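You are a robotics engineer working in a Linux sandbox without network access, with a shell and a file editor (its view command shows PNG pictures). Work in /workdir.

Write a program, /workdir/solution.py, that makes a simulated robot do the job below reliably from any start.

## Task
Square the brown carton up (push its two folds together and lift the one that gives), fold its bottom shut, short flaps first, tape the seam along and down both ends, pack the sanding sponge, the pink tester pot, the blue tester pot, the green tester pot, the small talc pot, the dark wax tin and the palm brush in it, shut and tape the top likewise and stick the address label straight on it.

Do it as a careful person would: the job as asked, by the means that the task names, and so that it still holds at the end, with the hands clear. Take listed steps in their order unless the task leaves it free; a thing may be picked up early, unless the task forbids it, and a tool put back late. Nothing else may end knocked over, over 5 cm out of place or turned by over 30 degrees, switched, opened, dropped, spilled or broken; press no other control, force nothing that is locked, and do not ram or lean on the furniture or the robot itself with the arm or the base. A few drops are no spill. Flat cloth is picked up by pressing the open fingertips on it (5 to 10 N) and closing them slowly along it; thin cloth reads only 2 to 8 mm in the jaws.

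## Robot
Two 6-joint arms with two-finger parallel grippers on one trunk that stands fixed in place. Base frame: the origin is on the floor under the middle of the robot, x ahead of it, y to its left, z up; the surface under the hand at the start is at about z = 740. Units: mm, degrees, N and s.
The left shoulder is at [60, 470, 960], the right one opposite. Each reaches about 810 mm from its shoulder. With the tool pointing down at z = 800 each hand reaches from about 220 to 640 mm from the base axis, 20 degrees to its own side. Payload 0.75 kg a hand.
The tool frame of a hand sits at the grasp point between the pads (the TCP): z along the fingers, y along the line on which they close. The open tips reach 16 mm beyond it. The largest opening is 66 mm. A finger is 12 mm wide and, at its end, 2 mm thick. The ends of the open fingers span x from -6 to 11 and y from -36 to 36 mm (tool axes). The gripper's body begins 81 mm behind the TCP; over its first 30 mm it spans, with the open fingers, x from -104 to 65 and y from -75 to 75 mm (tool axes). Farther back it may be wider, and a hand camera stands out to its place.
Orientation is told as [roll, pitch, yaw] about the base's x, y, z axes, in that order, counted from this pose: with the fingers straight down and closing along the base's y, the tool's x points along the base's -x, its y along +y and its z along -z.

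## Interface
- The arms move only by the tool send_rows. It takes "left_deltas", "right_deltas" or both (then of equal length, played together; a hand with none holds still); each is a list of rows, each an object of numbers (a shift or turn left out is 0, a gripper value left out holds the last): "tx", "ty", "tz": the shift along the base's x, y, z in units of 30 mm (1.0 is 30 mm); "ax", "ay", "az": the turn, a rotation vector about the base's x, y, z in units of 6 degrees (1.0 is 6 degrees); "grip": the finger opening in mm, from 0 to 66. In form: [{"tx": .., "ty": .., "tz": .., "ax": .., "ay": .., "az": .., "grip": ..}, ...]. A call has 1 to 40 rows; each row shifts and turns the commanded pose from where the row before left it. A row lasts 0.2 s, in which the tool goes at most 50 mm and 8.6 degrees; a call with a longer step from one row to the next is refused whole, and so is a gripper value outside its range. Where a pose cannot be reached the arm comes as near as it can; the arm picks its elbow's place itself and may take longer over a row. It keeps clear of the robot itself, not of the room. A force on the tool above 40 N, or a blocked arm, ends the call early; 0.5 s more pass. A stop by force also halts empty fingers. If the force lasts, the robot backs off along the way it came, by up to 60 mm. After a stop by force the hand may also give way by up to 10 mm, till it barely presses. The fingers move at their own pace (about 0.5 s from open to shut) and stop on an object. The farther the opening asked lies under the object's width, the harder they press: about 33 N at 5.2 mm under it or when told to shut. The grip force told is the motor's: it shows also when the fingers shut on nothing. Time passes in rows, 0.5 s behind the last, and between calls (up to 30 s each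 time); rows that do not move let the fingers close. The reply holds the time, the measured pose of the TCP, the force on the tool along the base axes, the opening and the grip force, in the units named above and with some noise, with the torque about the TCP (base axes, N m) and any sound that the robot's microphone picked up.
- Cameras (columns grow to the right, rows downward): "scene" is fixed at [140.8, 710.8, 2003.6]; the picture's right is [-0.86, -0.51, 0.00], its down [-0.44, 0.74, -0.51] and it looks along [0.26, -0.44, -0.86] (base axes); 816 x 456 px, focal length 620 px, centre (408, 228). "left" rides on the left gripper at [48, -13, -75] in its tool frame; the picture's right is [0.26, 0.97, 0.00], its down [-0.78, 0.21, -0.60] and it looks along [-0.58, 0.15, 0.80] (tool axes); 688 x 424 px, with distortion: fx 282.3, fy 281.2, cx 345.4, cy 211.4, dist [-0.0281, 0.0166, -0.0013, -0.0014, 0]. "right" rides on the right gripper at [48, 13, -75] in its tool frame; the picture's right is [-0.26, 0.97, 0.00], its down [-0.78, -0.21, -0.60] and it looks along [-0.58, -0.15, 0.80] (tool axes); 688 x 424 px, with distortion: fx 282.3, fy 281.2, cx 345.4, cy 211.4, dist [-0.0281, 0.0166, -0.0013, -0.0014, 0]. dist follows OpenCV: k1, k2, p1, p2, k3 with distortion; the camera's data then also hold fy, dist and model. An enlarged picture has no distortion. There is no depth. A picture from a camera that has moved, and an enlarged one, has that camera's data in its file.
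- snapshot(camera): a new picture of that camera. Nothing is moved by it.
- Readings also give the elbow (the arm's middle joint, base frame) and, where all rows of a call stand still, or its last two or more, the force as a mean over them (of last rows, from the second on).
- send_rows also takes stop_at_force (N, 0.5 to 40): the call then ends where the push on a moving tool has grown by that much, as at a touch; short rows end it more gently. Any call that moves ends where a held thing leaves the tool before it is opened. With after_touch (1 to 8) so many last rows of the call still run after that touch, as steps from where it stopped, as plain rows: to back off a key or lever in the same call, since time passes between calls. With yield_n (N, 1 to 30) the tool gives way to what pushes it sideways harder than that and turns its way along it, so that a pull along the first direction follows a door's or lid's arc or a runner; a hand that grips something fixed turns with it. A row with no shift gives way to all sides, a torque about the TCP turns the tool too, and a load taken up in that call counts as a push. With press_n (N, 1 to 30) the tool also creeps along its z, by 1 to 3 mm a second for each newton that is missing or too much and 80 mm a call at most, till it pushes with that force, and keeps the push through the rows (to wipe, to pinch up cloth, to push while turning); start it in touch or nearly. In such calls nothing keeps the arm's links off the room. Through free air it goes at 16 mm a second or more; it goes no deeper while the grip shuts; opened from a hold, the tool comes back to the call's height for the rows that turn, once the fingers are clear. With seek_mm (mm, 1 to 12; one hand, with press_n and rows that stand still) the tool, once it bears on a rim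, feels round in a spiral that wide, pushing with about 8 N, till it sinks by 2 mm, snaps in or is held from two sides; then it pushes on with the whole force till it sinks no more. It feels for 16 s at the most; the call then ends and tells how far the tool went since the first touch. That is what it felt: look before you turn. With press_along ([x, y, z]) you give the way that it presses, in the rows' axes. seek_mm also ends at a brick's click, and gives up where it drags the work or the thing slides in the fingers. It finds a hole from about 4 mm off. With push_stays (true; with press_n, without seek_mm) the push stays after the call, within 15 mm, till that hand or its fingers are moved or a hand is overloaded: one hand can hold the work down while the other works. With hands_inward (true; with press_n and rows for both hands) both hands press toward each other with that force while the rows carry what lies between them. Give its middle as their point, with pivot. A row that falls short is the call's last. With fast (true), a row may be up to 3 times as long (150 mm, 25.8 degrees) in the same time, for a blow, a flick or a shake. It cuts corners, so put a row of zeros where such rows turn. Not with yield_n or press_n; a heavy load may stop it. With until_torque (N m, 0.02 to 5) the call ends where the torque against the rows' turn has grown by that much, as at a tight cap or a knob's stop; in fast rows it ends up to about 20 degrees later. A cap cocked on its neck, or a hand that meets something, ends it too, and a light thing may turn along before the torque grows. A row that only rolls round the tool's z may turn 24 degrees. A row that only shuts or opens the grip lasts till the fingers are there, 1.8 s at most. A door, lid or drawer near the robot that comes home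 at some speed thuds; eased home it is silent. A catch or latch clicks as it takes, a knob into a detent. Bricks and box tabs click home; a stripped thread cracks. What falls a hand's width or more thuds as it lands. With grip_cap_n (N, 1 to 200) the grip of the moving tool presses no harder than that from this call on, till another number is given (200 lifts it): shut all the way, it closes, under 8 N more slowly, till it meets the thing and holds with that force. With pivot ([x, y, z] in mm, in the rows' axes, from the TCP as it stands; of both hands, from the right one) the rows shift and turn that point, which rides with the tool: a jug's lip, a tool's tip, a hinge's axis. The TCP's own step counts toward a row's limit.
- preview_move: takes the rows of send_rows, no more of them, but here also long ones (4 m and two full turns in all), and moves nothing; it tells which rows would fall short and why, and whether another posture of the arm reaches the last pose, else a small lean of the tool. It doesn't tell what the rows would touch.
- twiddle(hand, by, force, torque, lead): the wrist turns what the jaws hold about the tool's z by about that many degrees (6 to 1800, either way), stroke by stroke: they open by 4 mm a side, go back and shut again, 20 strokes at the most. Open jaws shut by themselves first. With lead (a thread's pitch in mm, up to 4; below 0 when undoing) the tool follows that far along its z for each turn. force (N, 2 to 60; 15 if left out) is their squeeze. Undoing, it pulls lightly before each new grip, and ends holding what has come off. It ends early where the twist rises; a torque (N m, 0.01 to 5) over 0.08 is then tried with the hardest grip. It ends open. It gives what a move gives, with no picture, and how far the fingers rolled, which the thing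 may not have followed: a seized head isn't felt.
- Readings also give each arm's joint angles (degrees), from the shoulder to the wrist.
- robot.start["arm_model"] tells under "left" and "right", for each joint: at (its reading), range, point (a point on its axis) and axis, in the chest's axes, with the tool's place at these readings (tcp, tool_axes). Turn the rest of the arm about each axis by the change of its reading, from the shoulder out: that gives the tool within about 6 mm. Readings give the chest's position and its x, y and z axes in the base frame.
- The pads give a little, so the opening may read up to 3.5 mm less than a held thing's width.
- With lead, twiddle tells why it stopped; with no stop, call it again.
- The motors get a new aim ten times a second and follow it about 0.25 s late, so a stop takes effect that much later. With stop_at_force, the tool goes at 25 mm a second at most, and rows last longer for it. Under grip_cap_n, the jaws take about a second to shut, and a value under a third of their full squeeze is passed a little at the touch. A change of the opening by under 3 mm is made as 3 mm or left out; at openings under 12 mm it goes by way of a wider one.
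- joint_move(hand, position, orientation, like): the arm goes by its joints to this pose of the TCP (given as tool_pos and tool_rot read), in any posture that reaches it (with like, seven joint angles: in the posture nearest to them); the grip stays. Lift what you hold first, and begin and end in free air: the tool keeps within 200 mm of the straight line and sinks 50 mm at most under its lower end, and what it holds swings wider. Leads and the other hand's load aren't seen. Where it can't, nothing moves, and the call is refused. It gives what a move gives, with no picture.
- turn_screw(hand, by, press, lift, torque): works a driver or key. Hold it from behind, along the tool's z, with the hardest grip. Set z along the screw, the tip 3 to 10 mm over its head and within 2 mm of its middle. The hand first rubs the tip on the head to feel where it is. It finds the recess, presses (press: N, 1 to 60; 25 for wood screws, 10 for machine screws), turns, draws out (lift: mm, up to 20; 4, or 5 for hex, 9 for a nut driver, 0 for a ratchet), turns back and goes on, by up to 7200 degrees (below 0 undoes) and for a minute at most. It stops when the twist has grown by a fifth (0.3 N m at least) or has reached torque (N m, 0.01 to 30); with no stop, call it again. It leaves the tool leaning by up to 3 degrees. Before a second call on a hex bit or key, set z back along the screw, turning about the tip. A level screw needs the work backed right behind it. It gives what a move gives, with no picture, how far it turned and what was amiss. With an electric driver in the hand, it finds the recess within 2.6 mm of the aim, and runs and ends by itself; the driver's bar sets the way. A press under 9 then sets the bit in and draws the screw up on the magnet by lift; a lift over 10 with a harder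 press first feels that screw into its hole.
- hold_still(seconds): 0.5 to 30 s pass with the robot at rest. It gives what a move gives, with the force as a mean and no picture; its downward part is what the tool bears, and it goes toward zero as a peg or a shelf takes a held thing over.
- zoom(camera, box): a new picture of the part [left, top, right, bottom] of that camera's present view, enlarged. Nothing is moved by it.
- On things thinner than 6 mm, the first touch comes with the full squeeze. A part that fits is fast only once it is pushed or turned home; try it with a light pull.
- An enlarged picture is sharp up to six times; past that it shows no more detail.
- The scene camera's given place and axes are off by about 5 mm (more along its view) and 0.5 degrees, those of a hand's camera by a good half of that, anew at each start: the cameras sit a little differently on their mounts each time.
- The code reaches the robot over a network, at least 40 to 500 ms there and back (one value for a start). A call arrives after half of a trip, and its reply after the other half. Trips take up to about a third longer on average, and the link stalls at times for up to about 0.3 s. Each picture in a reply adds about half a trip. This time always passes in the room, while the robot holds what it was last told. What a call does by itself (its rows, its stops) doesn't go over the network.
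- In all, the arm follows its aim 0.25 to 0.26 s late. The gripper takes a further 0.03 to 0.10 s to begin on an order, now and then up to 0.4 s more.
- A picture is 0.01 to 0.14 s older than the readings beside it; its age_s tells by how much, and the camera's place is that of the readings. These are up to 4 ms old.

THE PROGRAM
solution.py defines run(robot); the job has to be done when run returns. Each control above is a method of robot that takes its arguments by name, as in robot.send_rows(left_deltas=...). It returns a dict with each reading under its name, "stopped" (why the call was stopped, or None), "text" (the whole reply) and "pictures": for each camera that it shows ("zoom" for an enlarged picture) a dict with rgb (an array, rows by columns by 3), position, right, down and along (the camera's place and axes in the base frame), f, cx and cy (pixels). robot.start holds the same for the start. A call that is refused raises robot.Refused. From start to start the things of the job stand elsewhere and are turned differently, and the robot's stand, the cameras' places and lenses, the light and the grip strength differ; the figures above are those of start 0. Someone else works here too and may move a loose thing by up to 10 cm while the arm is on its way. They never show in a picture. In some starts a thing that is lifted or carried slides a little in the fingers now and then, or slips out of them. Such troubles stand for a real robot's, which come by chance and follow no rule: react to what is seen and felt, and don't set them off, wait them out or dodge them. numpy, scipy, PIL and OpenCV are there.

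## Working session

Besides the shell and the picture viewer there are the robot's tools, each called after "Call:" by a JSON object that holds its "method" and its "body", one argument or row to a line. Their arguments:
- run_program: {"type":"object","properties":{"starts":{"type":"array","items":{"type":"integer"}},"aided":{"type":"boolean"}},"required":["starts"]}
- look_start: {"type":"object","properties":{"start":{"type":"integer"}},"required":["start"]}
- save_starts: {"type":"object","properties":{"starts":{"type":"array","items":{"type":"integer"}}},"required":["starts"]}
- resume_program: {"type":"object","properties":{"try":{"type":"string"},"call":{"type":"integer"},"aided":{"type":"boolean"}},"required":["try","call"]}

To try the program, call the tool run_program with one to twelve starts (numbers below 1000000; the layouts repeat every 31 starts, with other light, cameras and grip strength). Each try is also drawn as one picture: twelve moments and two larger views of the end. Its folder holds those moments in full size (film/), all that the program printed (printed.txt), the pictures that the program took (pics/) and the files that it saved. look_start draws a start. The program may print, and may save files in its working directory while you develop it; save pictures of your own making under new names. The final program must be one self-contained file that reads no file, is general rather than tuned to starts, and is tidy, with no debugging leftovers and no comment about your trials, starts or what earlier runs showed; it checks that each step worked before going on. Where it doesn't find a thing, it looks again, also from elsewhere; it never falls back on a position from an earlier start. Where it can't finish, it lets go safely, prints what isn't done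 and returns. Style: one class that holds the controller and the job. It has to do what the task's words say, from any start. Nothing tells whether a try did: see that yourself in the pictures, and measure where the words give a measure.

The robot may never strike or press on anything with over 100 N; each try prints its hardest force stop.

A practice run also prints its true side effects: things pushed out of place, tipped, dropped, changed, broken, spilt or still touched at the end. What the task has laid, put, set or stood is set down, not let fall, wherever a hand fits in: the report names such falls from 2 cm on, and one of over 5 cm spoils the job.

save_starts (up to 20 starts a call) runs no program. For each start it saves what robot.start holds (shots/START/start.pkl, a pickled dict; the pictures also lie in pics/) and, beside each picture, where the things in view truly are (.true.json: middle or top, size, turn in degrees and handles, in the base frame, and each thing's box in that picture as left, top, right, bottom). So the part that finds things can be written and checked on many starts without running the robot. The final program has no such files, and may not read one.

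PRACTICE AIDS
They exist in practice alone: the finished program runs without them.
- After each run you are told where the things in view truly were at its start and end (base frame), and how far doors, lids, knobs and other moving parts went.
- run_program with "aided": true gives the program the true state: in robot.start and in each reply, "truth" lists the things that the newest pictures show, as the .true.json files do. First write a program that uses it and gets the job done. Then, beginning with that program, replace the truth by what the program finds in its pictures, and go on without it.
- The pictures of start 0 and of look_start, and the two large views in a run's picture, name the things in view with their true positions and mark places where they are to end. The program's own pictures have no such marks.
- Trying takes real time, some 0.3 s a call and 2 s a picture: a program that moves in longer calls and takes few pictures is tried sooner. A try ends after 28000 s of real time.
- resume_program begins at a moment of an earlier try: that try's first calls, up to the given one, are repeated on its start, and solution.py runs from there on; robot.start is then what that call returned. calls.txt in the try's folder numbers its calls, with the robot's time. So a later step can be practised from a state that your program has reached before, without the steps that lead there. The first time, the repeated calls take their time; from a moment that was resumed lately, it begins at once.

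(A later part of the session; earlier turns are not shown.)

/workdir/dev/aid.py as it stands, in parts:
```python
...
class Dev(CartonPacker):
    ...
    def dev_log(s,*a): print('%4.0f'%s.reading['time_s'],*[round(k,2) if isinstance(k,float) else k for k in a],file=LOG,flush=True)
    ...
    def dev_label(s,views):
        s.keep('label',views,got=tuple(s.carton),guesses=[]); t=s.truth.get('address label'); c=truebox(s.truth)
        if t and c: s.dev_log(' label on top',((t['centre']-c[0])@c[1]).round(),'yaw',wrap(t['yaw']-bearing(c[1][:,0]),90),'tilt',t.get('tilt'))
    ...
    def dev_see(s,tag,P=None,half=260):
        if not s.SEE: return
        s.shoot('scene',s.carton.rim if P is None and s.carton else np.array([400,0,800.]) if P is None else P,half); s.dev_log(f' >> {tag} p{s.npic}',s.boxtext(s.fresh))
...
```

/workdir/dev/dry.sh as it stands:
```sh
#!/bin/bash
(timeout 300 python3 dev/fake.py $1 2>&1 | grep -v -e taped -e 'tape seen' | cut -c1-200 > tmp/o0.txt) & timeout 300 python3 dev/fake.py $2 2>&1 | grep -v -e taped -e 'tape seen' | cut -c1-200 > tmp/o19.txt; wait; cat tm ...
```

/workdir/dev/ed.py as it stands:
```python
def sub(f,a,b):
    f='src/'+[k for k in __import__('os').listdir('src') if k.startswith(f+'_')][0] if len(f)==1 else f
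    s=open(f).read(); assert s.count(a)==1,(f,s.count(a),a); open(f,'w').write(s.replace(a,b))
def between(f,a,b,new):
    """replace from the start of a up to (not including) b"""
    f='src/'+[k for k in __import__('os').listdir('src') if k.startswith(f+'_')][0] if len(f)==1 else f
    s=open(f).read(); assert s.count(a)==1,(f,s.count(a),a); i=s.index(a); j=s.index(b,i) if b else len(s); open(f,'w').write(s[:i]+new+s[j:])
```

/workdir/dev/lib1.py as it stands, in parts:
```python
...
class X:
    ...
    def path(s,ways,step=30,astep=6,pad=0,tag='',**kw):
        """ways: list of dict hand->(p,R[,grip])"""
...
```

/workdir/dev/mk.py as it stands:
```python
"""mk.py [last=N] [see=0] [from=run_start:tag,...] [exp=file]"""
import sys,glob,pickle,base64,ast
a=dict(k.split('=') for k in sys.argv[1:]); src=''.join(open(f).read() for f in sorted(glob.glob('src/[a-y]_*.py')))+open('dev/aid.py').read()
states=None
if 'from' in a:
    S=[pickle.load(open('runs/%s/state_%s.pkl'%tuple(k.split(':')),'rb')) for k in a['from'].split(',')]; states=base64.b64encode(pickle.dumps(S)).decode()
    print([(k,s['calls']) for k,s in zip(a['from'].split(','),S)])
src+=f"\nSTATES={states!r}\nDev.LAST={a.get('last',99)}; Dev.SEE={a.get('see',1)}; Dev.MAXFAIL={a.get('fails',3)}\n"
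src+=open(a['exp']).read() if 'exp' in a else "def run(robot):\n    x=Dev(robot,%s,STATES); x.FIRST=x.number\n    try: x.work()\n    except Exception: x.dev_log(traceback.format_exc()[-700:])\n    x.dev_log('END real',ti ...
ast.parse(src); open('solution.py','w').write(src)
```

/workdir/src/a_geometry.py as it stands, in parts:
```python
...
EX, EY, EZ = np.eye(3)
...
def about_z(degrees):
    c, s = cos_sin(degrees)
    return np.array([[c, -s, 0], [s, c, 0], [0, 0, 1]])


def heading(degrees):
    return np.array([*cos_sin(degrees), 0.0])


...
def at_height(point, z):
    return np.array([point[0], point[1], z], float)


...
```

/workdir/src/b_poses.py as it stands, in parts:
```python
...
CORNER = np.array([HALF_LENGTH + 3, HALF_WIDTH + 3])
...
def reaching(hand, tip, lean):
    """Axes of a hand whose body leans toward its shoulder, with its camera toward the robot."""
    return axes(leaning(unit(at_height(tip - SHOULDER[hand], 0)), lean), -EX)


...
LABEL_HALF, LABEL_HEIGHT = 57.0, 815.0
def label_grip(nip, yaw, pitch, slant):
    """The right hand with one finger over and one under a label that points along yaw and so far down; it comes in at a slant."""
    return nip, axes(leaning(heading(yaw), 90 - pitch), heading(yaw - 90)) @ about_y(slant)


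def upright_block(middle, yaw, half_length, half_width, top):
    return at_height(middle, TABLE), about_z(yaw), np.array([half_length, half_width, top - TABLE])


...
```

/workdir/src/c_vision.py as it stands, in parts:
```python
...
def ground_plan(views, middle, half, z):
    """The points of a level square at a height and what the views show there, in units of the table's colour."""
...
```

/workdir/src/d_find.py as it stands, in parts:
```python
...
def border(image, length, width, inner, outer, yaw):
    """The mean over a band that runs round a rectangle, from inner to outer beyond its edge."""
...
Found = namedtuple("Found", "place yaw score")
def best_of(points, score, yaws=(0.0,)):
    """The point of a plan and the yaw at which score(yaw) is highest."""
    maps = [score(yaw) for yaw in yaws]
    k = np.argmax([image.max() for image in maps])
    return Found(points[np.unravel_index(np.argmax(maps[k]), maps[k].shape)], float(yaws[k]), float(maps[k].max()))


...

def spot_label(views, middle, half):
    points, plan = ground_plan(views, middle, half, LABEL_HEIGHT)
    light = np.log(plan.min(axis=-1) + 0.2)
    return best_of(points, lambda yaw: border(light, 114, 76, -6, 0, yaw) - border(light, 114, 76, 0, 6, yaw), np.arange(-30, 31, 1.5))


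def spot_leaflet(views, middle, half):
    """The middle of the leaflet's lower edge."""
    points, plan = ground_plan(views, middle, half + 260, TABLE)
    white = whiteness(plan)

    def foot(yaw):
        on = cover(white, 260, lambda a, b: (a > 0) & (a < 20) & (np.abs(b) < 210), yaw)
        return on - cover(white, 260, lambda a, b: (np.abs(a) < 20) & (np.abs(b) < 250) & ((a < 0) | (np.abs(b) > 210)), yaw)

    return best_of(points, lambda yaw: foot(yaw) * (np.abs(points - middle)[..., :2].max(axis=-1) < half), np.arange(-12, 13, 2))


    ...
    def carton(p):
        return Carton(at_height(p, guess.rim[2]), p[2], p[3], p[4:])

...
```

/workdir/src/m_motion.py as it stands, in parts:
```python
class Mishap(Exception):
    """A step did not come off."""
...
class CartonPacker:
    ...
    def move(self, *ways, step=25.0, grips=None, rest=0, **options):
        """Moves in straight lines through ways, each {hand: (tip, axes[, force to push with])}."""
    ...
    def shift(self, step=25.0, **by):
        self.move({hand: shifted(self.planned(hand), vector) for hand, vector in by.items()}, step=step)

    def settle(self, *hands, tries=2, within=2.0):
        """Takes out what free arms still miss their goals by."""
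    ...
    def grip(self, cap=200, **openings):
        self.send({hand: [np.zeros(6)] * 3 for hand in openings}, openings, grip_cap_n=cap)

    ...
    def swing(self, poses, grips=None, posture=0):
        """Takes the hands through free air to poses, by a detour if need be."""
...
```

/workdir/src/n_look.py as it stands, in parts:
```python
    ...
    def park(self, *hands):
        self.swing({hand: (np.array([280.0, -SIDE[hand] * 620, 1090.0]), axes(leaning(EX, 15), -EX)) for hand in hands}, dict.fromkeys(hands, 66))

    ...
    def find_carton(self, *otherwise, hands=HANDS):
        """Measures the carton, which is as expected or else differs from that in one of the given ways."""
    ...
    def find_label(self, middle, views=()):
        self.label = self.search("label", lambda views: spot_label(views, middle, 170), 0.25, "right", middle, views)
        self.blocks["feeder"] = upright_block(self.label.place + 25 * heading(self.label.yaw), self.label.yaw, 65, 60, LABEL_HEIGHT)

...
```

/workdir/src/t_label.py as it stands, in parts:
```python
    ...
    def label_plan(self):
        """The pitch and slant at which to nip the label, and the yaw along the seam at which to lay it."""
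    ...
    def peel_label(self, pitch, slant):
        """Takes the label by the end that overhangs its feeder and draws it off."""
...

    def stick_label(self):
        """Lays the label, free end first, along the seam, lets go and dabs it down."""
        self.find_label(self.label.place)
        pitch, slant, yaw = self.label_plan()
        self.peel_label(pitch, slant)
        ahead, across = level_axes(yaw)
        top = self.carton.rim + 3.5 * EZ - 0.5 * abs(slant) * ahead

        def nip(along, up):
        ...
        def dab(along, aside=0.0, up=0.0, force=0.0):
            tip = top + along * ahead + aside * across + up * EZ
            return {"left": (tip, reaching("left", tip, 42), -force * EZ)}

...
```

```bash
cd /workdir && cat src/n_look.py; cat dev/aid.py
```

```text
    # ---- Looking ----

    def shoot(self, camera, middle=None, half=330.0):
        """A picture by a hand's camera or the scene camera, the latter enlarged to the part around a middle."""
        if middle is None:
            reply = self.robot.snapshot(camera=camera)
        else:
            whole = self.overview.view
            size = np.array(whole.rgb.shape[1::-1])
            part = size * min(2 * half * whole.f / norm(middle - whole.eye) / size[1], 1)
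            corner = np.clip(project(whole, middle) - part / 2, 0, size - part)
            reply = self.robot.zoom(camera=camera, box=[int(k) for k in (*corner, *(corner + part))])
        return self.shot_in(reply, camera)

    def shot_in(self, reply, camera):
        view = view_of(reply["pictures"]["zoom" if "zoom" in reply["pictures"] else camera])
        if camera == "scene":
            return Shot(camera, view, None)
        angles = self.read_angles(camera, reply)
        return Shot(camera, blot_fingers(view, *forward(camera, angles), self.gap(camera)), angles)

    def view(self, camera, *part):
        return corrected(self.shoot(camera, *part), self.errors[camera])

    def park(self, *hands):
        self.swing({hand: (np.array([280.0, -SIDE[hand] * 620, 1090.0]), axes(leaning(EX, 15), -EX)) for hand in hands}, dict.fromkeys(hands, 66))

    def viewpoints(self, hand, target, count, near=0, far=260, border=None, sides=(135, 180, 225)):
        """Poses, on a hand's side of a border, from which its camera sees the target: one that leaves the scene camera its view, and others unlike it."""
        eyes = [np.array([x, -SIDE[hand] * y, z]) for x in (270, 340, 410) for y in range(-50, 701, 60) for z in (1030, 1120)]
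        poses, angles, aside, ray = [], [], [], unit(self.overview.view.eye - target)
        for pose in (viewing(hand, eye, target, heading(side)) for eye in eyes if near <= norm((eye - target)[:2]) < far for side in sides):
            q = postures(hand, pose)[0]
            centres, radii = arm_balls(hand, q)
            apart = border is None or (SIDE[hand] * (border - centres[:, 1]) - radii).min() > 10
            if q[4] > 30 and apart and self.ease(hand, [pose], 0, ("goods",) if border is None else ("goods", "arm")) > 30:
                poses.append(pose)
                angles.append(q)
                aside.append(np.linalg.norm(np.cross(centres - target, ray), axis=1).min())
        if not poses:
            return []
        angles = np.array(angles)
        chosen, weighted = [np.argmax(np.minimum(aside, 200) - np.abs(angles[:, 3:6:2]).sum(axis=1))], angles * [2, 2, 1, 1, 1, 0.5]
        while len(chosen) < count:
            chosen.append(np.argmax(np.linalg.norm(weighted[:, None] - weighted[chosen], axis=2).min(axis=1)))
        order = min(permutations(chosen), key=lambda order: np.abs(np.diff([self.goal[hand], *angles[list(order)]], axis=0)).max(axis=1).sum())
        return [poses[k] for k in order]

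    def tour(self, **viewpoints):
        """Pictures by the hands' cameras from their viewpoints."""
        shots = []
        for k in range(max(map(len, viewpoints.values()))):
            poses = {hand: own[k] for hand, own in viewpoints.items() if k < len(own)}
            self.swing(poses, dict.fromkeys(poses, 66))
            shots += [self.shoot(hand) for hand in poses]
        return shots

    def views_of(self, shots):
        return [corrected(shot, self.errors[shot.camera]) for shot in shots]

    def expect(self, carton=None, **changes):
        """Notes how the carton stands now."""
        self.carton = (carton or self.carton)._replace(**changes)
        self.blocks["carton"] = block_round(solids_of(self.carton), about_z(self.carton.yaw))

    def find_carton(self, *otherwise, hands=HANDS):
        """Measures the carton, which is as expected or else differs from that in one of the given ways."""
        guesses = [self.carton] + [self.carton._replace(**changes) for changes in otherwise]
        for count, radius, turns in ((1, 120, (-12, 0, 12)), (2, 240, range(-45, 46, 15)), (3, 240, range(-75, 91, 15))):
            rim = self.carton.rim
            shots = self.tour(**{hand: self.viewpoints(hand, rim, count, 220, 380, rim[1] if len(hands) > 1 else None) for hand in hands})
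            views = self.views_of(shots + [self.shoot("scene", rim, radius + 170)])
            fits = [fit_carton(views, seek_carton(views, guess, radius, turns)) for guess in guesses]
            carton, share = fits[likeliest(views, [carton for carton, _ in fits])]
            self.dev_carton('find', views, guesses, carton, share)
            if share > 0.3 - 0.03 * count:
                self.expect(carton)
                return views
        raise Mishap("the carton is not to be seen")

    def approach(self, way, opening):
        """Brings the hands to way(rim, yaw) beside the carton, and anew if that is moved meanwhile; gives its rim and yaw."""
        for _ in range(3):
            before, poses = self.carton, way(*self.carton[:2])
            self.swing(poses, dict.fromkeys(poses, opening))
            views = [self.view(hand) for hand in poses] + [self.view("scene", before.rim, 280)]
            (seen, share), (same, _) = (fit_carton(views, guess) for guess in (seek_carton(views, before, 120), before))
            self.dev_carton('approach', views, [before], seen, share)
            seen = (same, seen)[likeliest(views, [same, seen])]
            if norm(seen.rim - before.rim) < 15:
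                return before[:2]
            self.expect(seen)
            self.find_carton()
            if norm(self.carton.rim - before.rim) < 8:
                poses = way(*self.carton[:2])
                self.swing(poses, dict.fromkeys(poses, opening))
                return self.carton[:2]
        raise Mishap("the carton does not stay in its place")

    def search(self, what, spot, least, hand, middle, views=()):
        """What spot(views) finds with a high enough score, looking from more and more places."""
        found = None
        for count in (0, 3, 5) if views else (2, 3, 5):
            if count:
                views = [*views, *self.views_of(self.tour(**{hand: self.viewpoints(hand, middle, count, 0, 200 + 30 * count)})), self.view("scene", middle)]
            before, found = found, spot(views)
            self.dev_found(what, found)
            if found.score > least * (0.6 if before and norm(found.place - before.place) < 8 else 1):
                return found
        raise Mishap(f"the {what} is not to be seen")

    # ---- Finding the things ----

    def look_round(self):
        """Pictures of the flat carton by both hands, and of what lies to either side of it."""
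        middle, round_about = self.carton.rim, range(0, 360, 45)
        beside, among = middle + [60, -370, 50], middle + [0, 360, 0]
        self.park("right")
        shots = self.tour(left=self.viewpoints("left", middle, 6, 0, 300, middle[1] - 140, round_about),
                          right=self.viewpoints("right", beside, 4, 0, 220, middle[1] - 140))
        self.swing({"left": self.viewpoints("left", among, 1, 0, 260, middle[1] + 200)[0]})
        shots += self.tour(left=self.viewpoints("left", among, 4, 0, 260, middle[1] + 140),
                           right=self.viewpoints("right", middle, 6, 0, 300, middle[1] + 140, round_about))
        self.park(*HANDS)
        return shots + [self.shoot("scene", middle, 480)]

    def calibrate(self, shots):
        """Finds the errors of joints and cameras from pictures of the flat carton; tells whether they agree."""
        carton = seek_carton(self.views_of(shots), self.carton, 120, (-10, -5, 0, 5, 10))

        def errors(values):
            return dict(zip(("scene", *HANDS), np.split(values[3:], [6, 18])))

        def lying(values):
            return carton._replace(rim=at_height(values, LYING), yaw=values[2])

        def stage(values):
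            solids = solids_of(lying(values))
            return [Sight(corrected(shot, errors(values)[shot.camera]), solids, brownness) for shot in shots]

        arm = [2.0] * 3 + [0.3] * 3 + [1.0, 0.6, 0.7, 3.0, 2.0, 2.0]
        values, shares = fit(stage, [*carton.rim[:2], carton.yaw] + [0] * 30, [15, 15, 3] + [5] * 3 + [0.5] * 3 + arm * 2,
                             (60, 50, 40, 30, 20, 12, 6, 3, 3))
        self.dev_calibration(shots, values, shares)
        self.expect(lying(values))
        if any(sum(share > 0.2 for shot, share in zip(shots, shares) if shot.camera == hand) < 4 for hand in HANDS):
            return False
        for hand in HANDS:
            self.goal[hand] = self.goal[hand] + errors(values)[hand][6:] - self.errors[hand][6:]
        self.errors = errors(values)
        return True

    def find_gun(self, middle, views=()):
        self.note_gun(self.search("tape gun", lambda views: spot_gun(views, middle, 260), 0.5, "right", middle, views))

    def note_gun(self, gun):
        self.gun = gun
        self.blocks["roll"] = upright_block(gun.place + about_z(gun.yaw) @ GUN_ROLL, gun.yaw, 50, 50, 797)
        self.blocks["gun"] = upright_block(gun.place + about_z(gun.yaw) @ [-135, 15, 0], gun.yaw, 160, 28, 790)

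    def find_label(self, middle, views=()):
        self.label = self.search("label", lambda views: spot_label(views, middle, 170), 0.25, "right", middle, views)
        self.blocks["feeder"] = upright_block(self.label.place + 25 * heading(self.label.yaw), self.label.yaw, 65, 60, LABEL_HEIGHT)

    def may_hold_goods(self, points):
        """Tells of points whether they lie in this job's part of the bench and beside the carton."""
        beside = block_distance(at_height((0, 0), self.blocks["carton"][0][2]) + points.reshape(-1, 3) * [1, 1, 0], self.blocks["carton"]) > 0
        return beside.reshape(points.shape[:-1]) & np.all((points[..., :2] > self.bench[0]) & (points[..., :2] < self.bench[1]), axis=-1)

    def find_good(self, name, views=(), anywhere=False):
        """Looks for one of the goods near its last place and then all over the bench."""
        least = 0.85 if GOODS[name].hue is None else 0.5 if GOODS[name].banded else 0.4

        def spot(views):
            near = None if anywhere else spot_good(name, views, self.goods[name].place, 160, self.may_hold_goods)
            return near if near and near.score > least else spot_good(name, views, np.mean(self.bench, axis=0), 380, self.may_hold_goods)

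        middle = at_height(self.bench[1] - [190, 230], TABLE) if anywhere else self.goods[name].place
        self.goods[name] = self.search(name, spot, least, "left", middle, views)

    def survey(self):
        """Finds the carton, the gun, the label, the leaflet behind them and the goods."""
        views = self.views_of([self.shot_in(self.robot.start, camera) for camera in self.errors])
        self.expect(self.carton or seek_carton(views, Carton(np.array([390.0, 0.0, LYING]), -90.0, 2.0, np.zeros(4)), 200, range(-30, 41, 10)))
        self.dev_log('rough', self.carton)
        shots = self.look_round()
        if not self.calibrate(shots):
            raise Mishap("the flat carton is not to be seen")
        views = self.views_of(shots)
        self.find_gun(self.carton.rim + 290 * heading(self.carton.yaw), views)
        self.gun_home, roll = self.gun, self.blocks["roll"][0]
        above = [view for view in views if norm((view.eye - roll - [30, -150, 0])[:2]) < 270]
        self.find_label(roll + [30, -150, 75], above)
        among = roll + [-50, 640, 0]
        self.leaflet = self.search("leaflet", lambda views: spot_leaflet(views, roll + [140, 540, 0], 100), 0.25, "left", among, views)
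        foot, slope = self.leaflet.place, about_z(self.leaflet.yaw) @ about_y(27)
        self.bench = np.array([[roll[0] - 248, roll[1] + 50], [foot[0] + 25, roll[1] + 820]])
        self.blocks["leaflet"] = (foot + slope @ [100, 290, 150], slope, np.array([100, 500, 150.0]))
        self.blocks["sill"] = upright_block(roll + 427 * EX, 0, 200, 1200, 815)
        self.blocks["back"] = upright_block(roll + 517 * EX, 0, 200, 1200, 2000)
        for name in GOODS:
            self.find_good(name, views, anywhere=True)

import pickle,time
np.set_printoptions(precision=1,suppress=True,linewidth=200)
cs=cos_sin
def watchdog(sec=900):
    import threading,os,sys
    def die(): print('WATCHDOG'); sys.stdout.flush(); os._exit(3)
    t=threading.Timer(sec,die); t.daemon=True; t.start()
def truebox(T):
    """box frame from truth parts: centre, R=[U,V(top),N], theta, flap angles"""
    th=90.
    for k,g in (('left',0),('right',0),('back',1)):
        t=T.get(f'brown carton {k} wall')
        if t: th=180-t['now'] if g else t['now']
    c,s=cs(th); e=np.array([c,0,s]); V=EY; m=e*85
    W={'front':(np.zeros(3),EZ),'back':(e*170,-EZ),'left':(-120*EX+m,np.array([s,0,-c])),'right':(120*EX+m,-np.array([s,0,-c]))}
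    A=[];B=[];fl={}
    for k,(p,n) in W.items():
        t=T.get('brown carton' if k=='front' else f'brown carton {k} wall')
        if t: A.append(p-n*1.8-m); B.append(t['centre'])
        for e2,sg in (('bottom',-1),('top',1)):
            t=T.get(f'brown carton {k} {e2} flap')
            if t:
                h=p+V*sg*(55.5 if k in('front','back') else 52); a,b=cs(t['now']); d=V*sg*a+n*b; o=V*sg*b-n*a
                A+=[h+d*42.5+o*1.8-m,h-m]; B+=[t['centre'],t['pivot']]; fl[k[0]+e2[0]]=t['now']
    if len(A)<3: return None
    A=np.array(A);B=np.array(B,float)
    R=Rotation.align_vectors(B-B.mean(0),A-A.mean(0))[0].as_matrix(); p=B.mean(0)-R@A.mean(0)
    return p,R,th,fl,np.abs(A@R.T+p-B).max()

import base64,io,traceback
LOG=open('log.txt','w'); TRACE=open('trace.txt','w'); _print=print
def print(*a,**k): _print(*a,**k) if 'file' in k else _print(*[str(b)[:40] for b in a])
def pack_view(v): return (cv2.imencode('.jpg',v.rgb.clip(0,255).astype(np.uint8)[...,::-1],[1,93,cv2.IMWRITE_JPEG_SAMPLING_FACTOR,cv2.IMWRITE_JPEG_SAMPLING_FACTOR_444])[1].tobytes(),*v[1:])
class Dev(CartonPacker):
    SEE=True; CAP=1e9; fails=0; FIRST=0; LAST=99; BASE=0
    def __init__(s,robot,sec=3000,states=None):
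        watchdog(sec); s.truth={}; s.fresh={}; s.note(robot.start); s.calls=0; s.t0=time.time(); s.nv=0; s.off=np.zeros(3); s.npic=0
        def wrapped(k,f):
            def g(**a):
                s.calls+=1; r=f(**a)
                if k in('snapshot','zoom'): s.note(r); s.npic+=1
                for l in r.get('text','').split('\n'):
                    if l.startswith('heard'): s.dev_log('  ~',l)
                if k=='send_rows': s.trace(r,a)
                for kk in r:
                    if 'out of reach' in kk: s.dev_log('  !! short',kk[:5],r[kk][:120],[f.name for f in traceback.extract_stack()[-7:-3]])
                if r.get('stopped') and 'stop_at_force' not in a: s.dev_log('  !! stopped',r['stopped'][:150])
                return r
            return g
        for k in('snapshot','zoom','send_rows','hold_still','joint_move'): setattr(robot,k,wrapped(k,getattr(robot,k)))
        if states:
            st=min(pickle.loads(base64.b64decode(states)),key=lambda st:abs(st['T']-robot.start['time_s']))
            s.__dict__.update(st); s.robot=robot; s.t0=time.time(); s.npic=0
            s.overview=Shot('scene',View(np.zeros((456,816,3),np.float32),*st['overview']),None)
            s.carton=Carton(*s.carton); s.gun,s.label,s.leaflet,s.gun_home=(Found(*k) for k in (s.gun,s.label,s.leaflet,s.gun_home)); s.goods={k:Found(*v) for k,v in s.goods.items()}
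        else: super().__init__(robot); s.number=0
    def dev_mark(s,tag):
        if s.bench is None: return
        st={k:v for k,v in s.__dict__.items() if k not in('robot','fresh')}; st['set_down']=None
        st.update(overview=tuple(s.overview.view[1:]),reading={k:v for k,v in s.reading.items() if k not in('pictures','truth')},T=s.reading['time_s'],
                  carton=tuple(s.carton),gun=tuple(s.gun),gun_home=tuple(s.gun_home),label=tuple(s.label),leaflet=tuple(s.leaflet),goods={k:tuple(v) for k,v in s.goods.items()})
        pickle.dump(st,open(f'state_{tag}.pkl','wb'))
    def dev_skip(s,number,what):
        if number<s.FIRST or number>s.LAST: return True
        s.number=number; s.dev_log(f'=== {number} {what}: call {s.calls} real {time.time()-s.t0:.0f} cpu {time.process_time():.0f}'); s.dev_mark(number); return False
    def push_folds(s): s.dev_log('--- push: call',s.calls); s.dev_mark(f'{s.number}p'); super().push_folds()
    def persist(s,step):
        if s.reading['time_s']>s.CAP: return False
        return super().persist(step)
    def take_gun(s): s.dev_log('--- gun: call',s.calls); s.dev_mark(f'{s.number}g'); super().take_gun()
    def let_go(s): s.dev_log('!! LET GO',traceback.format_exc().strip().split('\n')[-1][:150],[f.name for f in traceback.extract_tb(__import__('sys').exc_info()[2])][1:]); super().let_go(); s.fails+=1; assert s.fails<s.MAXFAIL,'too many troubles'
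    def dev_log(s,*a): print('%4.0f'%s.reading['time_s'],*[round(k,2) if isinstance(k,float) else k for k in a],file=LOG,flush=True)
    def note(s,r): s.fresh={t['name']:t for t in r.get('truth',[])}; s.truth.update(s.fresh); s.recent=(getattr(s,'recent',[])+[s.fresh])[-3:]
    def trace(s,r,a):
        who=[f for f in traceback.extract_stack()[:-2] if f.name not in('send','follow','move','glide','persist','work','run','shift')][-2:]
        t=f"{s.calls} {r['time_s']:.0f} "+'/'.join(f.name[:14] for f in who)+f":{who[-1].lineno} n{len(a.get('left_deltas') or a.get('right_deltas'))}"
        for h in HANDS:
            if h+'_deltas' in a:
                q=s.read_angles(h,r)+s.errors[h][6:]; p=forward(h,q)[0]
                t+=f" | {h[0]} {p.round()} e{(p-s.planned(h)[0]).round()} F{np.round(r[h+'_contact_force'])} g{r[h+'_finger_gap']:.0f}"
        print(t.replace('.','').replace('  ',' ').replace('[ ','['),r['stopped'][:60] if r['stopped'] else '',file=TRACE,flush=True)
    def dev_label(s,views):
        s.keep('label',views,got=tuple(s.carton),guesses=[]); t=s.truth.get('address label'); c=truebox(s.truth)
        if t and c: s.dev_log(' label on top',((t['centre']-c[0])@c[1]).round(),'yaw',wrap(t['yaw']-bearing(c[1][:,0]),90),'tilt',t.get('tilt'))
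    def rows_for(s,steps,*rest):
        for h in steps[0]:
            m=min(steps,key=lambda e:margin(e[h][0]))[h][0]
            if margin(m)<0: s.dev_log('  !! limit',h,m,[f.name for f in traceback.extract_stack()[-6:-2]])
        return super().rows_for(steps,*rest)
    def dev_route(s,room,route,start,wanted):
        if room<-8:
            worst=min(((d-w,n) for a,b in zip([start]+route,route) for share in np.linspace(.1,1,10) for (n,d),w in zip(s.clearances({h:a[h]+(b[h]-a[h])*share for h in a}).items(),wanted)))
            s.dev_log('  !! route',*worst,list(start),[f.name for f in traceback.extract_stack()[-5:-2]])
    def boxtext(s,T):
        b=truebox(T)
        if b is None: return 'no box'
        p,R,th,fl,e=b; k=np.argmax(np.abs(R[2]))
        return f"{(p+s.off).round()} yaw {bearing(R[:,0]):.0f} {'UVN'[k]}{'+-'[int(R[2,k]<0)]} tilt {np.degrees(np.arccos(min(1,abs(R[2,k])))):.0f} th {th:.0f} "+' '.join(f'{k}{v:.0f}' for k,v in fl.items() if abs(v)>2.5)
    def dev_see(s,tag,P=None,half=260):
        if not s.SEE: return
        s.shoot('scene',s.carton.rim if P is None and s.carton else np.array([400,0,800.]) if P is None else P,half); s.dev_log(f' >> {tag} p{s.npic}',s.boxtext(s.fresh))
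    def keep(s,tag,views,**more):
        s.nv+=1; pickle.dump(dict(views=[pack_view(v) for v in views],truth={k:v for r in s.recent for k,v in r.items()},off=s.off,**more),open(f'v{s.nv:03d}_{tag}.pkl','wb'))
    def dev_carton(s,tag,views,guesses,c,share):
        s.keep(tag,views,guesses=[tuple(g) for g in guesses],got=tuple(c)); T={k:v for r in s.recent for k,v in r.items()}
        s.dev_log(f' {tag} v{s.nv} {c.rim[:2].round()} {c.yaw:.0f} sk {c.skew:.0f}',c.folds.round() if c.rim[2]>741 else '',f'sh {share:.2f} |',s.boxtext(T))
    def dev_calibration(s,shots,values,shares):
        b=truebox(s.truth); pickle.dump([(k.camera,pack_view(k.view),k.angles) for k in shots],open('cal.pkl','wb'))
        if b: s.off=at_height(values[:3]-b[0],0)
        s.dev_log('cal',values[:3],'off',s.off[:2],'L',values[15:21],'R',values[27:],''.join(str(min(9,int(k*10))) for k in shares))
    def dev_found(s,what,f):
        t=s.truth.get({'tape gun':'red tape gun','label':'address label'}.get(what,what)); p=f.place+(about_z(f.yaw)@[-141,50,0] if what=='tape gun' else 0)
        s.dev_log(f' {what} {f.place[:2].round()} {f.yaw:.0f} sc {f.score:.2f}',*(['err',(p-t['centre']-s.off)[:2].round(),t['yaw'] if what not in GOODS or 'spon' in what else ''] if t else []))
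    def dev_rep(s,tag,*hs):
        s.dev_log(' .',tag,*[f"{h[0]} {s.pose(h)[0].round()} err {(s.pose(h)[0]-s.planned(h)[0]).round()} F {np.round(s.reading[h+'_contact_force'])} gap {s.gap(h)}" for h in hs or HANDS])
    def dev_gauge(s,views,values,shares): s.keep('gauge',views,pose=s.pose('right')); s.dev_log(' gauge',values,shares)
    def dev_gun(s,tag):
        top=s.carton.rim+3.5*EZ; B=about_z(s.carton.yaw); tip,R=s.pose('right'); G=R@s.gun_hold[1].T; P=tip+R@s.lever['right']; tp,Rp=s.planned('right'); Pp=tp+Rp@s.lever['right']; t={}
        if s.SEE and tag in('gauged','50','below','down','off'): s.shoot('scene',top,230); t=s.fresh.get('red tape gun',{})
        s.dev_log(f' {tag} roller',((P-top)@B).round(),'err',((P-Pp)@B).round(),'F',(s.reading['right_contact_force']@B).round(),*([f'p{s.npic} c',(G.T@(t['centre']+s.off-P)-[-141,50,-2]).round(),'tilt',round(t['tilt']-np.degrees(np.arccos(G[2,2]))),s.boxtext(s.fresh)] if t else []))
    def dev_contents(s):
        if not s.SEE: return
        s.shoot('scene',s.carton.rim,200); u,v=level_axes(s.carton.yaw); c=s.carton.rim-s.off
        s.dev_log(f'  in p{s.npic}:',*[f"{k.split()[0]}({(t['centre']-c)@u:.0f},{(t['centre']-c)@v:.0f},{t['centre'][2]:.0f} t{t['tilt']}"+(f" y{t['yaw']}" if 'sponge' in k else '')+')' for k,t in s.truth.items() if k in GOODS and k not in s.goods])
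```

```bash
cd /workdir && cat src/q_tape.py src/r_turn.py; cat dev/ed.py; cat dev/fake.py | head -80
```

```text
    # ---- Taping ----

    def on_gun(self, roller, frame):
        """The right hand's pose that puts the gun it holds there."""
        return roller + frame @ self.gun_hold[0], frame @ self.gun_hold[1]

    def hold_gun(self, hold):
        self.gun_hold = place, frame = hold
        self.lever["right"] = -frame.T @ place
        self.load["right"] = (GUN_WEIGHT[0], frame.T @ (GUN_WEIGHT[1] - place))
        self.carried["right"] = [gun_balls(hold)]

    def grasp_gun(self, hold):
        """Closes the right hand on the lying gun's handle."""
        def over(back, up):
            frame = about_z(self.gun.yaw)
            return {"right": (self.gun.place + frame @ (hold[0] + [-back, 0, up]), frame @ hold[1])}

        self.swing(over(25, 125), {"right": 46})
        seen = fit_gun([self.view("right"), self.view("scene", self.blocks["roll"][0], 200)], self.blocks["roll"][0], self.gun.yaw)
        self.dev_found('tape gun', seen)
        if seen.score > 0.18 and norm(seen.place - self.gun.place) < 20:
            self.note_gun(seen)
        else:
            self.find_gun(self.blocks["roll"][0])
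            self.swing(over(25, 125), {"right": 46})
        self.move(over(12, 62), step=15)
        self.settle("right")
        self.move(over(12, 25), over(3, 8), step=10)
        self.settle("right")
        self.move(over(0, 1), step=4)
        self.grip(right=0)
        self.dev_rep('gun', 'right')
        if not 10 < self.gap("right") < 26:
            raise Mishap("the hand has missed the gun's handle")

    def slide_gun(self, place, yaw):
        """Slides the lying gun to another place, with the hand upright."""
        self.grasp_gun(GUN_SLIDE)
        pose = (place + about_z(yaw) @ GUN_SLIDE[0] + EZ, about_z(yaw) @ GUN_SLIDE[1])
        self.move({"right": shifted(self.planned("right"), 3 * EZ)}, {"right": shifted(pose, 3 * EZ)}, step=8)
        self.settle("right")
        self.move({"right": pose}, step=4)
        self.grip(right=46)
        self.note_gun(Found(place, yaw, self.gun.score))
        self.shift(right=120 * EZ - 15 * EX)

    def draw_gun_out(self):
        """Slides a gun that lies too near to the robot's body for the hand to take it aslant."""
        lacking = GUN_NEAREST - self.gun.place[0]
        if lacking > 0:
            self.slide_gun(self.gun.place + (lacking + 10) * EX, self.gun.yaw)

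    def put_gun_back(self):
        self.find_gun(self.blocks["roll"][0])
        if norm(self.gun.place - self.gun_home.place) > 20:
            self.slide_gun(*self.gun_home[:2])

    def take_gun(self):
        """Takes the gun by its handle, as near to the roll as the fingers go."""
        self.grasp_gun(GUN_HOLD)
        self.gun_rest, self.set_down = self.planned("right"), self.return_gun
        self.hold_gun(GUN_HOLD)
        del self.blocks["roll"], self.blocks["gun"]
        self.move({"right": shifted(self.gun_rest, 30 * EZ)}, {"right": shifted(self.gun_rest, 150 * EZ - 30 * EY)}, step=15)

    def return_gun(self):
        self.set_down = None
        if self.gap("right") > 8:
            self.swing({"right": shifted(self.gun_rest, 150 * EZ - 30 * EY)})
            self.move({"right": shifted(self.gun_rest, 35 * EZ)})
            self.settle("right")
            self.move({"right": shifted(self.gun_rest, 2 * EZ)}, step=4)
        self.lever["right"], self.load["right"], self.carried["right"], self.gun_hold = np.zeros(3), None, [], GUN_HOLD
        self.move({"right": self.planned("right")}, rest=2)
        self.grip(right=46)
        self.shift(12, right=25 * EZ - 14 * EX)
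        self.shift(right=125 * EZ - 10 * EX)
        self.note_gun(self.gun)

    def gauge_gun(self):
        """Measures how the gun sits in the hand."""
        (tip, tool), (place, frame) = self.pose("right"), self.gun_hold
        views = [self.view(hand) for hand in HANDS] + [self.view("scene", tip, 200)]

        def hold(p):
            return place + p[:3], turn(p[3:]) @ frame

        def stage(p):
            body = tool @ hold(p)[1].T
            return [Sight(view, gun_solids(tip - body @ hold(p)[0], body), brownness) for view in views]

        values, shares = fit(stage, np.zeros(6), [3, 1, 3, 1.5, 6, 1.5], (14, 10, 6, 3, 3))
        self.dev_gauge(views, values, shares)
        self.hold_gun(hold(values))
        self.dev_gun('gauged')

    def tape(self):
        """Runs the gun up the far end, along the seam and down the near end; tells whether the strip is whole."""
        top, (u, v) = self.carton.rim + 3.5 * EZ, level_axes(self.carton.yaw)
        wall, depth = CORNER[0] + ROLLER, 60.0

        def at(along, up, lean, inward=0.0, down=0.0, aside=0.0):
            roller = top + along * u + (aside + 0.3 * down) * v + up * EZ
            return {"right": (*self.on_gun(roller, gun_axes(-u, lean)), inward * u - down * EZ)}

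        def height():
            tip, tool = self.pose("right")
            return (tip + tool @ self.lever["right"] - top)[2]

        self.swing(at(wall + 36, 20, 8, aside=-60))
        self.move(at(wall + 30, -40, 4))
        self.settle("right")
        self.gauge_gun()
        self.move(at(wall + 16, -52, 4), step=10)
        self.settle("right")
        self.sounds.clear()
        self.move(at(wall, -52, 4), at(wall, -52, 4, -7), step=5, rest=2)
        face = wall - self.bear("right", 16)
        landing = (wall + face) / 2 - 27
        self.dev_gun('press')
        self.move(at(face, -12, 4, -7), at(face, 0, 4, -5), at(face, 12, 4, -2), at(face - 3, 24, 4), at(landing, 27, 4), step=5)
        self.settle("right")
        caught = "rip" in self.sounds
        self.dev_gun('above')
        self.move(at(landing, 18, 4, 0, 2), at(landing - 2, ROLLER, 4, -1, 8), step=4, rest=1)
        self.dev_gun('landed')
        self.move(at(landing - 10, ROLLER, 5, -1, 16), at(50, ROLLER, 10, -1, 16), step=8, rest=2)
        self.dev_gun('50')
        steady = (top + 60 * v + 10 * u, tilted(-u, v, 20, 35, 1))
        top = top + np.clip(height() - ROLLER + 4, 0, 12) * EZ
        self.move({"left": self.planned("left")})
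        self.shift(left=25 * EZ)
        self.move({"left": shifted(steady, 20 * EZ - 30 * u)}, grips={"left": 0})
        self.move({"left": shifted(steady, 20 * EZ)}, {"left": steady}, {"left": (*steady, -22 * EZ)}, step=6, rest=2)
        self.move(at(0, ROLLER, 20, -1, 13), at(-95, ROLLER, 48, -1, 12), step=8, rest=2)
        self.dev_gun('-95')
        self.move(at(-116, ROLLER, 49, -1, 9), at(-126, ROLLER + 2, 49), at(-wall - 4, ROLLER, 50), step=5)
        self.settle("right")
        self.dev_gun('past')
        self.move(at(-wall - 4, -12, 52), step=4)
        self.settle("right", tries=1)
        self.move(at(-wall, -12, 54, 7), step=4, rest=1)
        face = self.bear("right", 24) - wall
        self.dev_gun('below')
        self.move(at(face, -depth, 54, 7), step=5, rest=2)
        depth += np.clip(height() + depth, 0, 12)
        self.move(at(face, -depth, 54, 7), step=5, rest=1)
        face += self.bear("right", 10)
        self.dev_gun('down')
        whole = caught and "snap" not in self.sounds and self.sounds.count("rip") >= 6
        self.move(*(at(face - out, -depth, lean, 4) for out, lean in ((0, 48), (3, 38), (8, 28))), step=5, rest=2)
        self.move(at(-wall - 35, -depth + 10, 38), step=8)
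        self.move(at(-wall - 35, 45, 25), step=12)
        whole = whole and "snap" in self.sounds
        self.dev_gun('off')
        self.move({"left": self.planned("left")})
        self.shift(left=100 * EZ + 120 * v)
        self.move(at(-60, 60, 10, aside=-60), step=15)
        return whole

    def seal(self):
        """Shuts the long flaps and tapes them."""
        if min(self.carton.folds[:2]) < 55:
            self.tuck_short_flaps()
        self.draw_gun_out()
        self.shut_long_flaps()
        self.take_gun()
        whole = self.tape()
        self.return_gun()
        self.dev_log('taped', whole, self.sounds)
        views = self.find_carton(*({"folds": np.array([90, 90, *longs], float)} for longs in ((50, 50), (50, 90), (90, 50))))
        self.dev_log('tape seen', tape_seen(views, self.carton))
        if not whole or min(self.carton.folds[2:]) < 70 or np.any(tape_seen(views, self.carton) < 0.04):
            raise Mishap("the tape has not taken")

    # ---- Turning over ----

    def turn_over(self):
        """Takes two opposite corners between the open fingers, rolls the carton over and sets it on its bottom."""
        spot, last = self.work_spot(UPRIGHT), -80.0
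        high, down = at_height(spot, 950), at_height(spot, TABLE + 78)
        rim, yaw = self.approach(lambda rim, yaw: shifted_way(corner_pinch(rim - 74.5 * EZ, yaw - bearing(CORNER), 0, 35, off=65), 30 * EZ), 50)
        low, first = rim - 74.5 * EZ, yaw - bearing(CORNER)
        self.move(corner_pinch(low, first, 0, 25, off=45))
        self.settle(*HANDS)
        self.move(corner_pinch(low, first, 0, 25), corner_pinch(low, first, 0, 25, 14), step=6, rest=2)
        self.grip(12, left=40, right=40)
        self.dev_rep('pinched')
        self.set_down = self.lower_carton
        self.move(corner_pinch(low + 25 * EZ, first, 0, 25, 14), step=10)
        self.move(corner_pinch(high, last, 0, 0, 14), step=10)
        self.dev_see('up')
        for roll in (60, 120, 180):
            self.move(corner_pinch(high, last, roll, 0, 14), step=15)
        self.dev_see('180')
        self.move(corner_pinch(high - 60 * EZ, last, 180, 25, 14), corner_pinch(down + 15 * EZ, last, 180, 32, 14), step=10)
        self.move(corner_pinch(down - 10 * EZ, last, 180, 32, 12), step=4)
        self.set_down = None
        self.dev_see('down')
        self.move(corner_pinch(down - 10 * EZ, last, 180, 32), grips=dict.fromkeys(HANDS, 54), grip_cap_n=200)
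        self.move(corner_pinch(down, last, 180, 32, off=40), shifted_way(corner_pinch(down, last, 180, 45, off=75), 120 * EZ), step=15)
        self.expect(Carton(spot, last - bearing(CORNER), 90.0, np.zeros(4)))
        self.find_carton({"rim": at_height(spot, INVERTED), "yaw": last + bearing(CORNER), "folds": np.full(4, 90.0)})
        if self.carton.rim[2] != UPRIGHT:
            raise Mishap("the carton is not on its bottom")
def sub(f,a,b):
    f='src/'+[k for k in __import__('os').listdir('src') if k.startswith(f+'_')][0] if len(f)==1 else f
    s=open(f).read(); assert s.count(a)==1,(f,s.count(a),a); open(f,'w').write(s.replace(a,b))
def between(f,a,b,new):
    """replace from the start of a up to (not including) b"""
    f='src/'+[k for k in __import__('os').listdir('src') if k.startswith(f+'_')][0] if len(f)==1 else f
    s=open(f).read(); assert s.count(a)==1,(f,s.count(a),a); i=s.index(a); j=s.index(b,i) if b else len(s); open(f,'w').write(s[:i]+new+s[j:])
"""dry run with a kinematic robot and perfect 'vision': catches code errors, limits, route problems, and counts sim time"""
import sys,os; sys.path.insert(0,'dev'); S=int(sys.argv[1]); import pickle
start=pickle.load(open(f'shots/{S}/start.pkl','rb')); ns={}; sys.argv=['x']; exec(open('tmp/plan.py').read().split("if __name__")[0],ns); p0=ns['P'](S)
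src=open('solution.py').read(); os.makedirs('tmp/fake',exist_ok=True); os.chdir('tmp/fake'); G={}; exec(src,G); globals().update(G)
class Fake:
    Refused=KeyboardInterrupt
    def __init__(s):
        s.q={h:np.delete(start[h+'_joint angles'],2) for h in HANDS}; s.cmd={h:forward(h,s.q[h]+SAG) for h in HANDS}; s.g=dict.fromkeys(HANDS,66); s.t=0; s.start={**s.r(),'pictures':start['pictures']}
    def r(s,st=None):
        d=dict(text='heard: rip, rip, rip',time_s=round(s.t,1),stopped=st)
        for h in HANDS:
            q=s.q[h]; p,R=forward(h,q); d[h+'_tool_pos']=p-R[:,2]*16; d[h+'_tool_rot']=Rotation.from_matrix(R@DOWN).as_euler('xyz',degrees=True); d[h+'_joint angles']=np.insert(q,2,0); d[h+'_finger_gap']=s.g[h]; d[h+'_contact_force']=[0,0,0]
        return d
    def send_rows(s,**k):
        for h in HANDS:
            assert len(k.get(h+'_deltas',[]))<=40
            for r in k.get(h+'_deltas',[]):
                assert norm([r[a] for a in('tx','ty','tz')])*30<=50 and norm([r[a] for a in('ax','ay','az')])*6<=8.6 and 0<=r.get('grip',0)<=66
                p,R=s.cmd[h]; R2=turn([6*r.get(a,0) for a in('ax','ay','az')])@R; p=p-R[:,2]*16+np.array([30*r.get(a,0) for a in('tx','ty','tz')])+R2[:,2]*16; s.cmd[h]=(p,R2); s.q[h]=inverse(h,s.cmd[h],s.q[h]+SAG)-SAG
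                if 'grip' in r:
                    import inspect; names=[f.function for f in inspect.stack(0)]; s.g[h]=max(45 if 'pick' in names else 18 if 'grasp_gun' in names else 3,r['grip'])
        s.t+=.8+.2*len(k.get('left_deltas') or k.get('right_deltas')); r=s.r()
        import inspect
        if any(f.function=='tape' and 'whole' in f.frame.f_locals for f in inspect.stack(0)): r['text']='heard: snap'
        return r
    def joint_move(s,**k): raise s.Refused()
    def hold_still(s,seconds): s.t+=seconds; return s.r()
    def snapshot(s,camera): s.t+=.3; return {**s.r(),'pictures':{camera:start['pictures'][camera]}}
    def zoom(s,camera,box): assert box[0]>=0 and box[2]<=816 and box[3]<=456; return {**s.r(),'pictures':{'zoom':start['pictures'][camera]}}
G['seek_carton']=lambda v,g,*a:Carton(*p0.carton) if X.carton is None else g
G['likeliest']=lambda *a:0
G['fit_carton']=lambda v,g:(g,.5)
G['fit']=lambda st,g,sp,r=0:(st(np.array(g,float)),(np.array(g,float),np.full(30,.5)))[1]
G['tape_seen']=lambda *a:np.ones(3); G['spot_gun']=G['fit_gun']=lambda *a:X.gun or Found(*p0.gun); G['spot_label']=lambda *a:Found(*p0.label); G['spot_leaflet']=lambda *a:Found(*p0.leaflet)
G['spot_good']=lambda n,*a:Found(*X.goods.get(n,p0.goods.get(n,(np.array([400,500,783.]),0,1))))
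class D(Dev):
    SEE=0; MAXFAIL=2
    def keep(s,*a,**k): pass
    def dev_mark(s,*a): pass
    def dev_calibration(s,*a): pass
    def dev_log(s,*a):
        if str(a[0]).startswith(('===','  !!','!!','tilt','relo','tap','label')): G['_print']('%4.0f'%s.reading['time_s'],*a) if not str(a[0]).startswith('===') else G['_print'](s.reading['time_s'],a[0][4:14],end='; ')
    def pose(s,h): return s.planned(h)
X=D(Fake(),900); X.work(); G['_print']('END',X.reading['time_s'],'calls',X.calls,'pics',X.npic,'cpu',time.process_time())
```

```bash
cd /workdir && cat > tmp/e.py <<'EOF'
import sys; sys.path.insert(0,'dev')
from ed import *
between('d','def spot_label(views, middle, half):','def spot_leaflet','''def spot_label(views, middle, half, yaw=0.0):
    """The label, lying level at the height of the middle and turned by less than 30 degrees from the yaw."""
    points, plan = ground_plan(views, middle, half, middle[2])
    light, size = np.log(plan.min(axis=-1) + 0.2), (2 * LABEL_HALF, 76)
    return best_of(points, lambda yaw: border(light, *size, -6, 0, yaw) - border(light, *size, 0, 6, yaw), yaw + np.arange(-30, 31, 1.5))


''')
sub('n','spot_label(views, middle, 170)','spot_label(views, at_height(middle, LABEL_HEIGHT), 170)')
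between('t','    def stick_label(self):',None,'''    def lay_label(self):
        """Lays the label, free end first, along the seam, presses that end on and lets go."""
        self.find_label(self.label.place)
        pitch, slant, yaw = self.label_plan()
        self.peel_label(pitch, slant)
        ahead = heading(yaw)
        top = self.carton.rim + 3.5 * EZ - 0.5 * abs(slant) * ahead

        def nip(along, up):
            return {"right": label_grip(top + along * ahead + up * EZ, yaw, 24, slant)}

        self.swing(nip(-30, 130), posture=1)
        self.move(nip(-30, 75), step=15)
        self.settle("right")
        self.move(nip(-32, 50), nip(-38, 30), nip(-43, 14), step=6)
        self.dev_see('laid', top, 170)
        end = top + 35 * ahead
        self.swing(dab(end + 60 * EZ), {"left": 0})
        self.move(dab(end), dab(end, 10), step=6, rest=2)
        self.dev_see('pressed', top, 170)
        self.grip(right=12)
        self.move(nip(-75, 12), step=4)
        self.move(nip(-110, 80))
        self.park("right")
        self.move(dab(end), dab(end + 20 * EZ), step=8)
        for along in (5, -22, -48):
            self.dab_at(top + along * ahead)
        self.shift(left=100 * EZ)

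    def dab_at(self, point):
        self.move(dab(point + 20 * EZ), dab(point), dab(point, 8), dab(point), dab(point + 20 * EZ), step=8)

    def label_on_carton(self):
        """The label, if it lies on the carton's top."""
        views = self.find_carton()
        top, frame = self.carton.rim + 3.5 * EZ, about_z(self.carton.yaw)
        found = spot_label(views, top, 150, self.carton.yaw)
        self.dev_label(views, found)
        return found if found.score > 0.25 and np.all(np.abs((found.place - top) @ frame)[:2] < CORNER - [45, 30]) else None

    def stick_label(self):
        """Lays the label on the carton and dabs it down all round."""
        found = self.label_on_carton()
        if found is None:
            self.lay_label()
            found = self.label_on_carton()
        if found is None:
            raise Mishap("the label is not on the carton")
        points = [found.place + about_z(found.yaw) @ [along, aside, 0]
                  for along, aside in ((-46, 0), (-46, 27), (0, 27), (46, 27), (46, 0), (46, -27), (0, -27), (-46, -27))]
        self.swing(dab(points[0] + 60 * EZ), {"left": 0})
        for point in points:
            self.dab_at(point)
        self.shift(left=100 * EZ)
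        self.dev_see('done', found.place, 170)
        if abs(found.yaw - self.carton.yaw) > 10:
            raise Mishap("the label is crooked")
''')
sub('b','def upright_block(','''def dab(tip, force=0.0):
    """The left hand's shut fingertips pressing down on a point."""
    return {"left": (tip, reaching("left", tip, 42), -force * EZ)}


def upright_block(''')
sub('dev/aid.py',"def dev_label(s,views):\n","def dev_label(s,views,f):\n        s.dev_log(' label seen',((f.place-s.carton.rim)@about_z(s.carton.yaw)).round(),f.yaw-s.carton.yaw,f.score)\n")
sub('dev/fake.py',"G['spot_label']=lambda *a:Found(*p0.label);","LAB=[0]\ndef sl(*a):\n    if len(a)<4: return Found(*p0.label)\n    LAB[0]+=1; return Found(a[1],a[3],LAB[0]-1.)\nG['spot_label']=sl;")
EOF
python3 tmp/e.py && sed -i 's/^G\[.tape_seen.\]=lambda \*a:np.ones(3); G\[.spot_gun.\]=G\[.fit_gun.\]=lambda \*a:X.gun or Found(\*p0.gun); LAB=\[0\]/&/' dev/fake.py && python3 dev/mk.py sec=2600 fails=5 && dev/dry.sh 6 19
```

```text
 113 relocate palm brush [396. 178. 783.] [343.  229.2 783. ] 37.28380738371489
 195 tilt 48 4.4434084392896125
 351 taping spot 370 -70 -35 35.661799200777786
 8
1057 label plan (39, -15, -40.0) 8.574122748519926
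END 1200.6 calls 522 pics 141 cpu 8.492049831
 107 relocate sanding sponge [485. 250. 765.] [403.  465.2 765. ] 38.84832899522731
 132 relocate pink tester pot [224. 267. 784.] [319.  525.2 784. ] 34.80712917159519
 156 relocate green tester pot [542. -66. 784.] [451.  285.2 784. ] 28.27414681594709
 182 relocate dark wax tin [324. 304. 766.] [247.  477.2 766. ] 28.566240617940643
 266 tilt 52 -29.542706720115348
 276   !! limit right [ 32.2  53.   30.2  49.6 128.2  43.2] ['persist', 'persist', 'stand', 'move']
 282   !! limit right [ 32.2  52.8  31.3  49.1 127.6  42.3] ['persist', 'persist', 'stand', 'move']
 413 taping spot 380 -20 -30 30.32468239806143
 807 relocate small talc pot [223. 360. 784.] [403.  477.2 784. ] 38.84620
 991 taping spot 420 -40 -40 4.561935979545865
1151 label plan (46, -20, -40.0) -0.14525042125218768
END 1299.8 calls 568 pics 145 cpu 9.277837236
```

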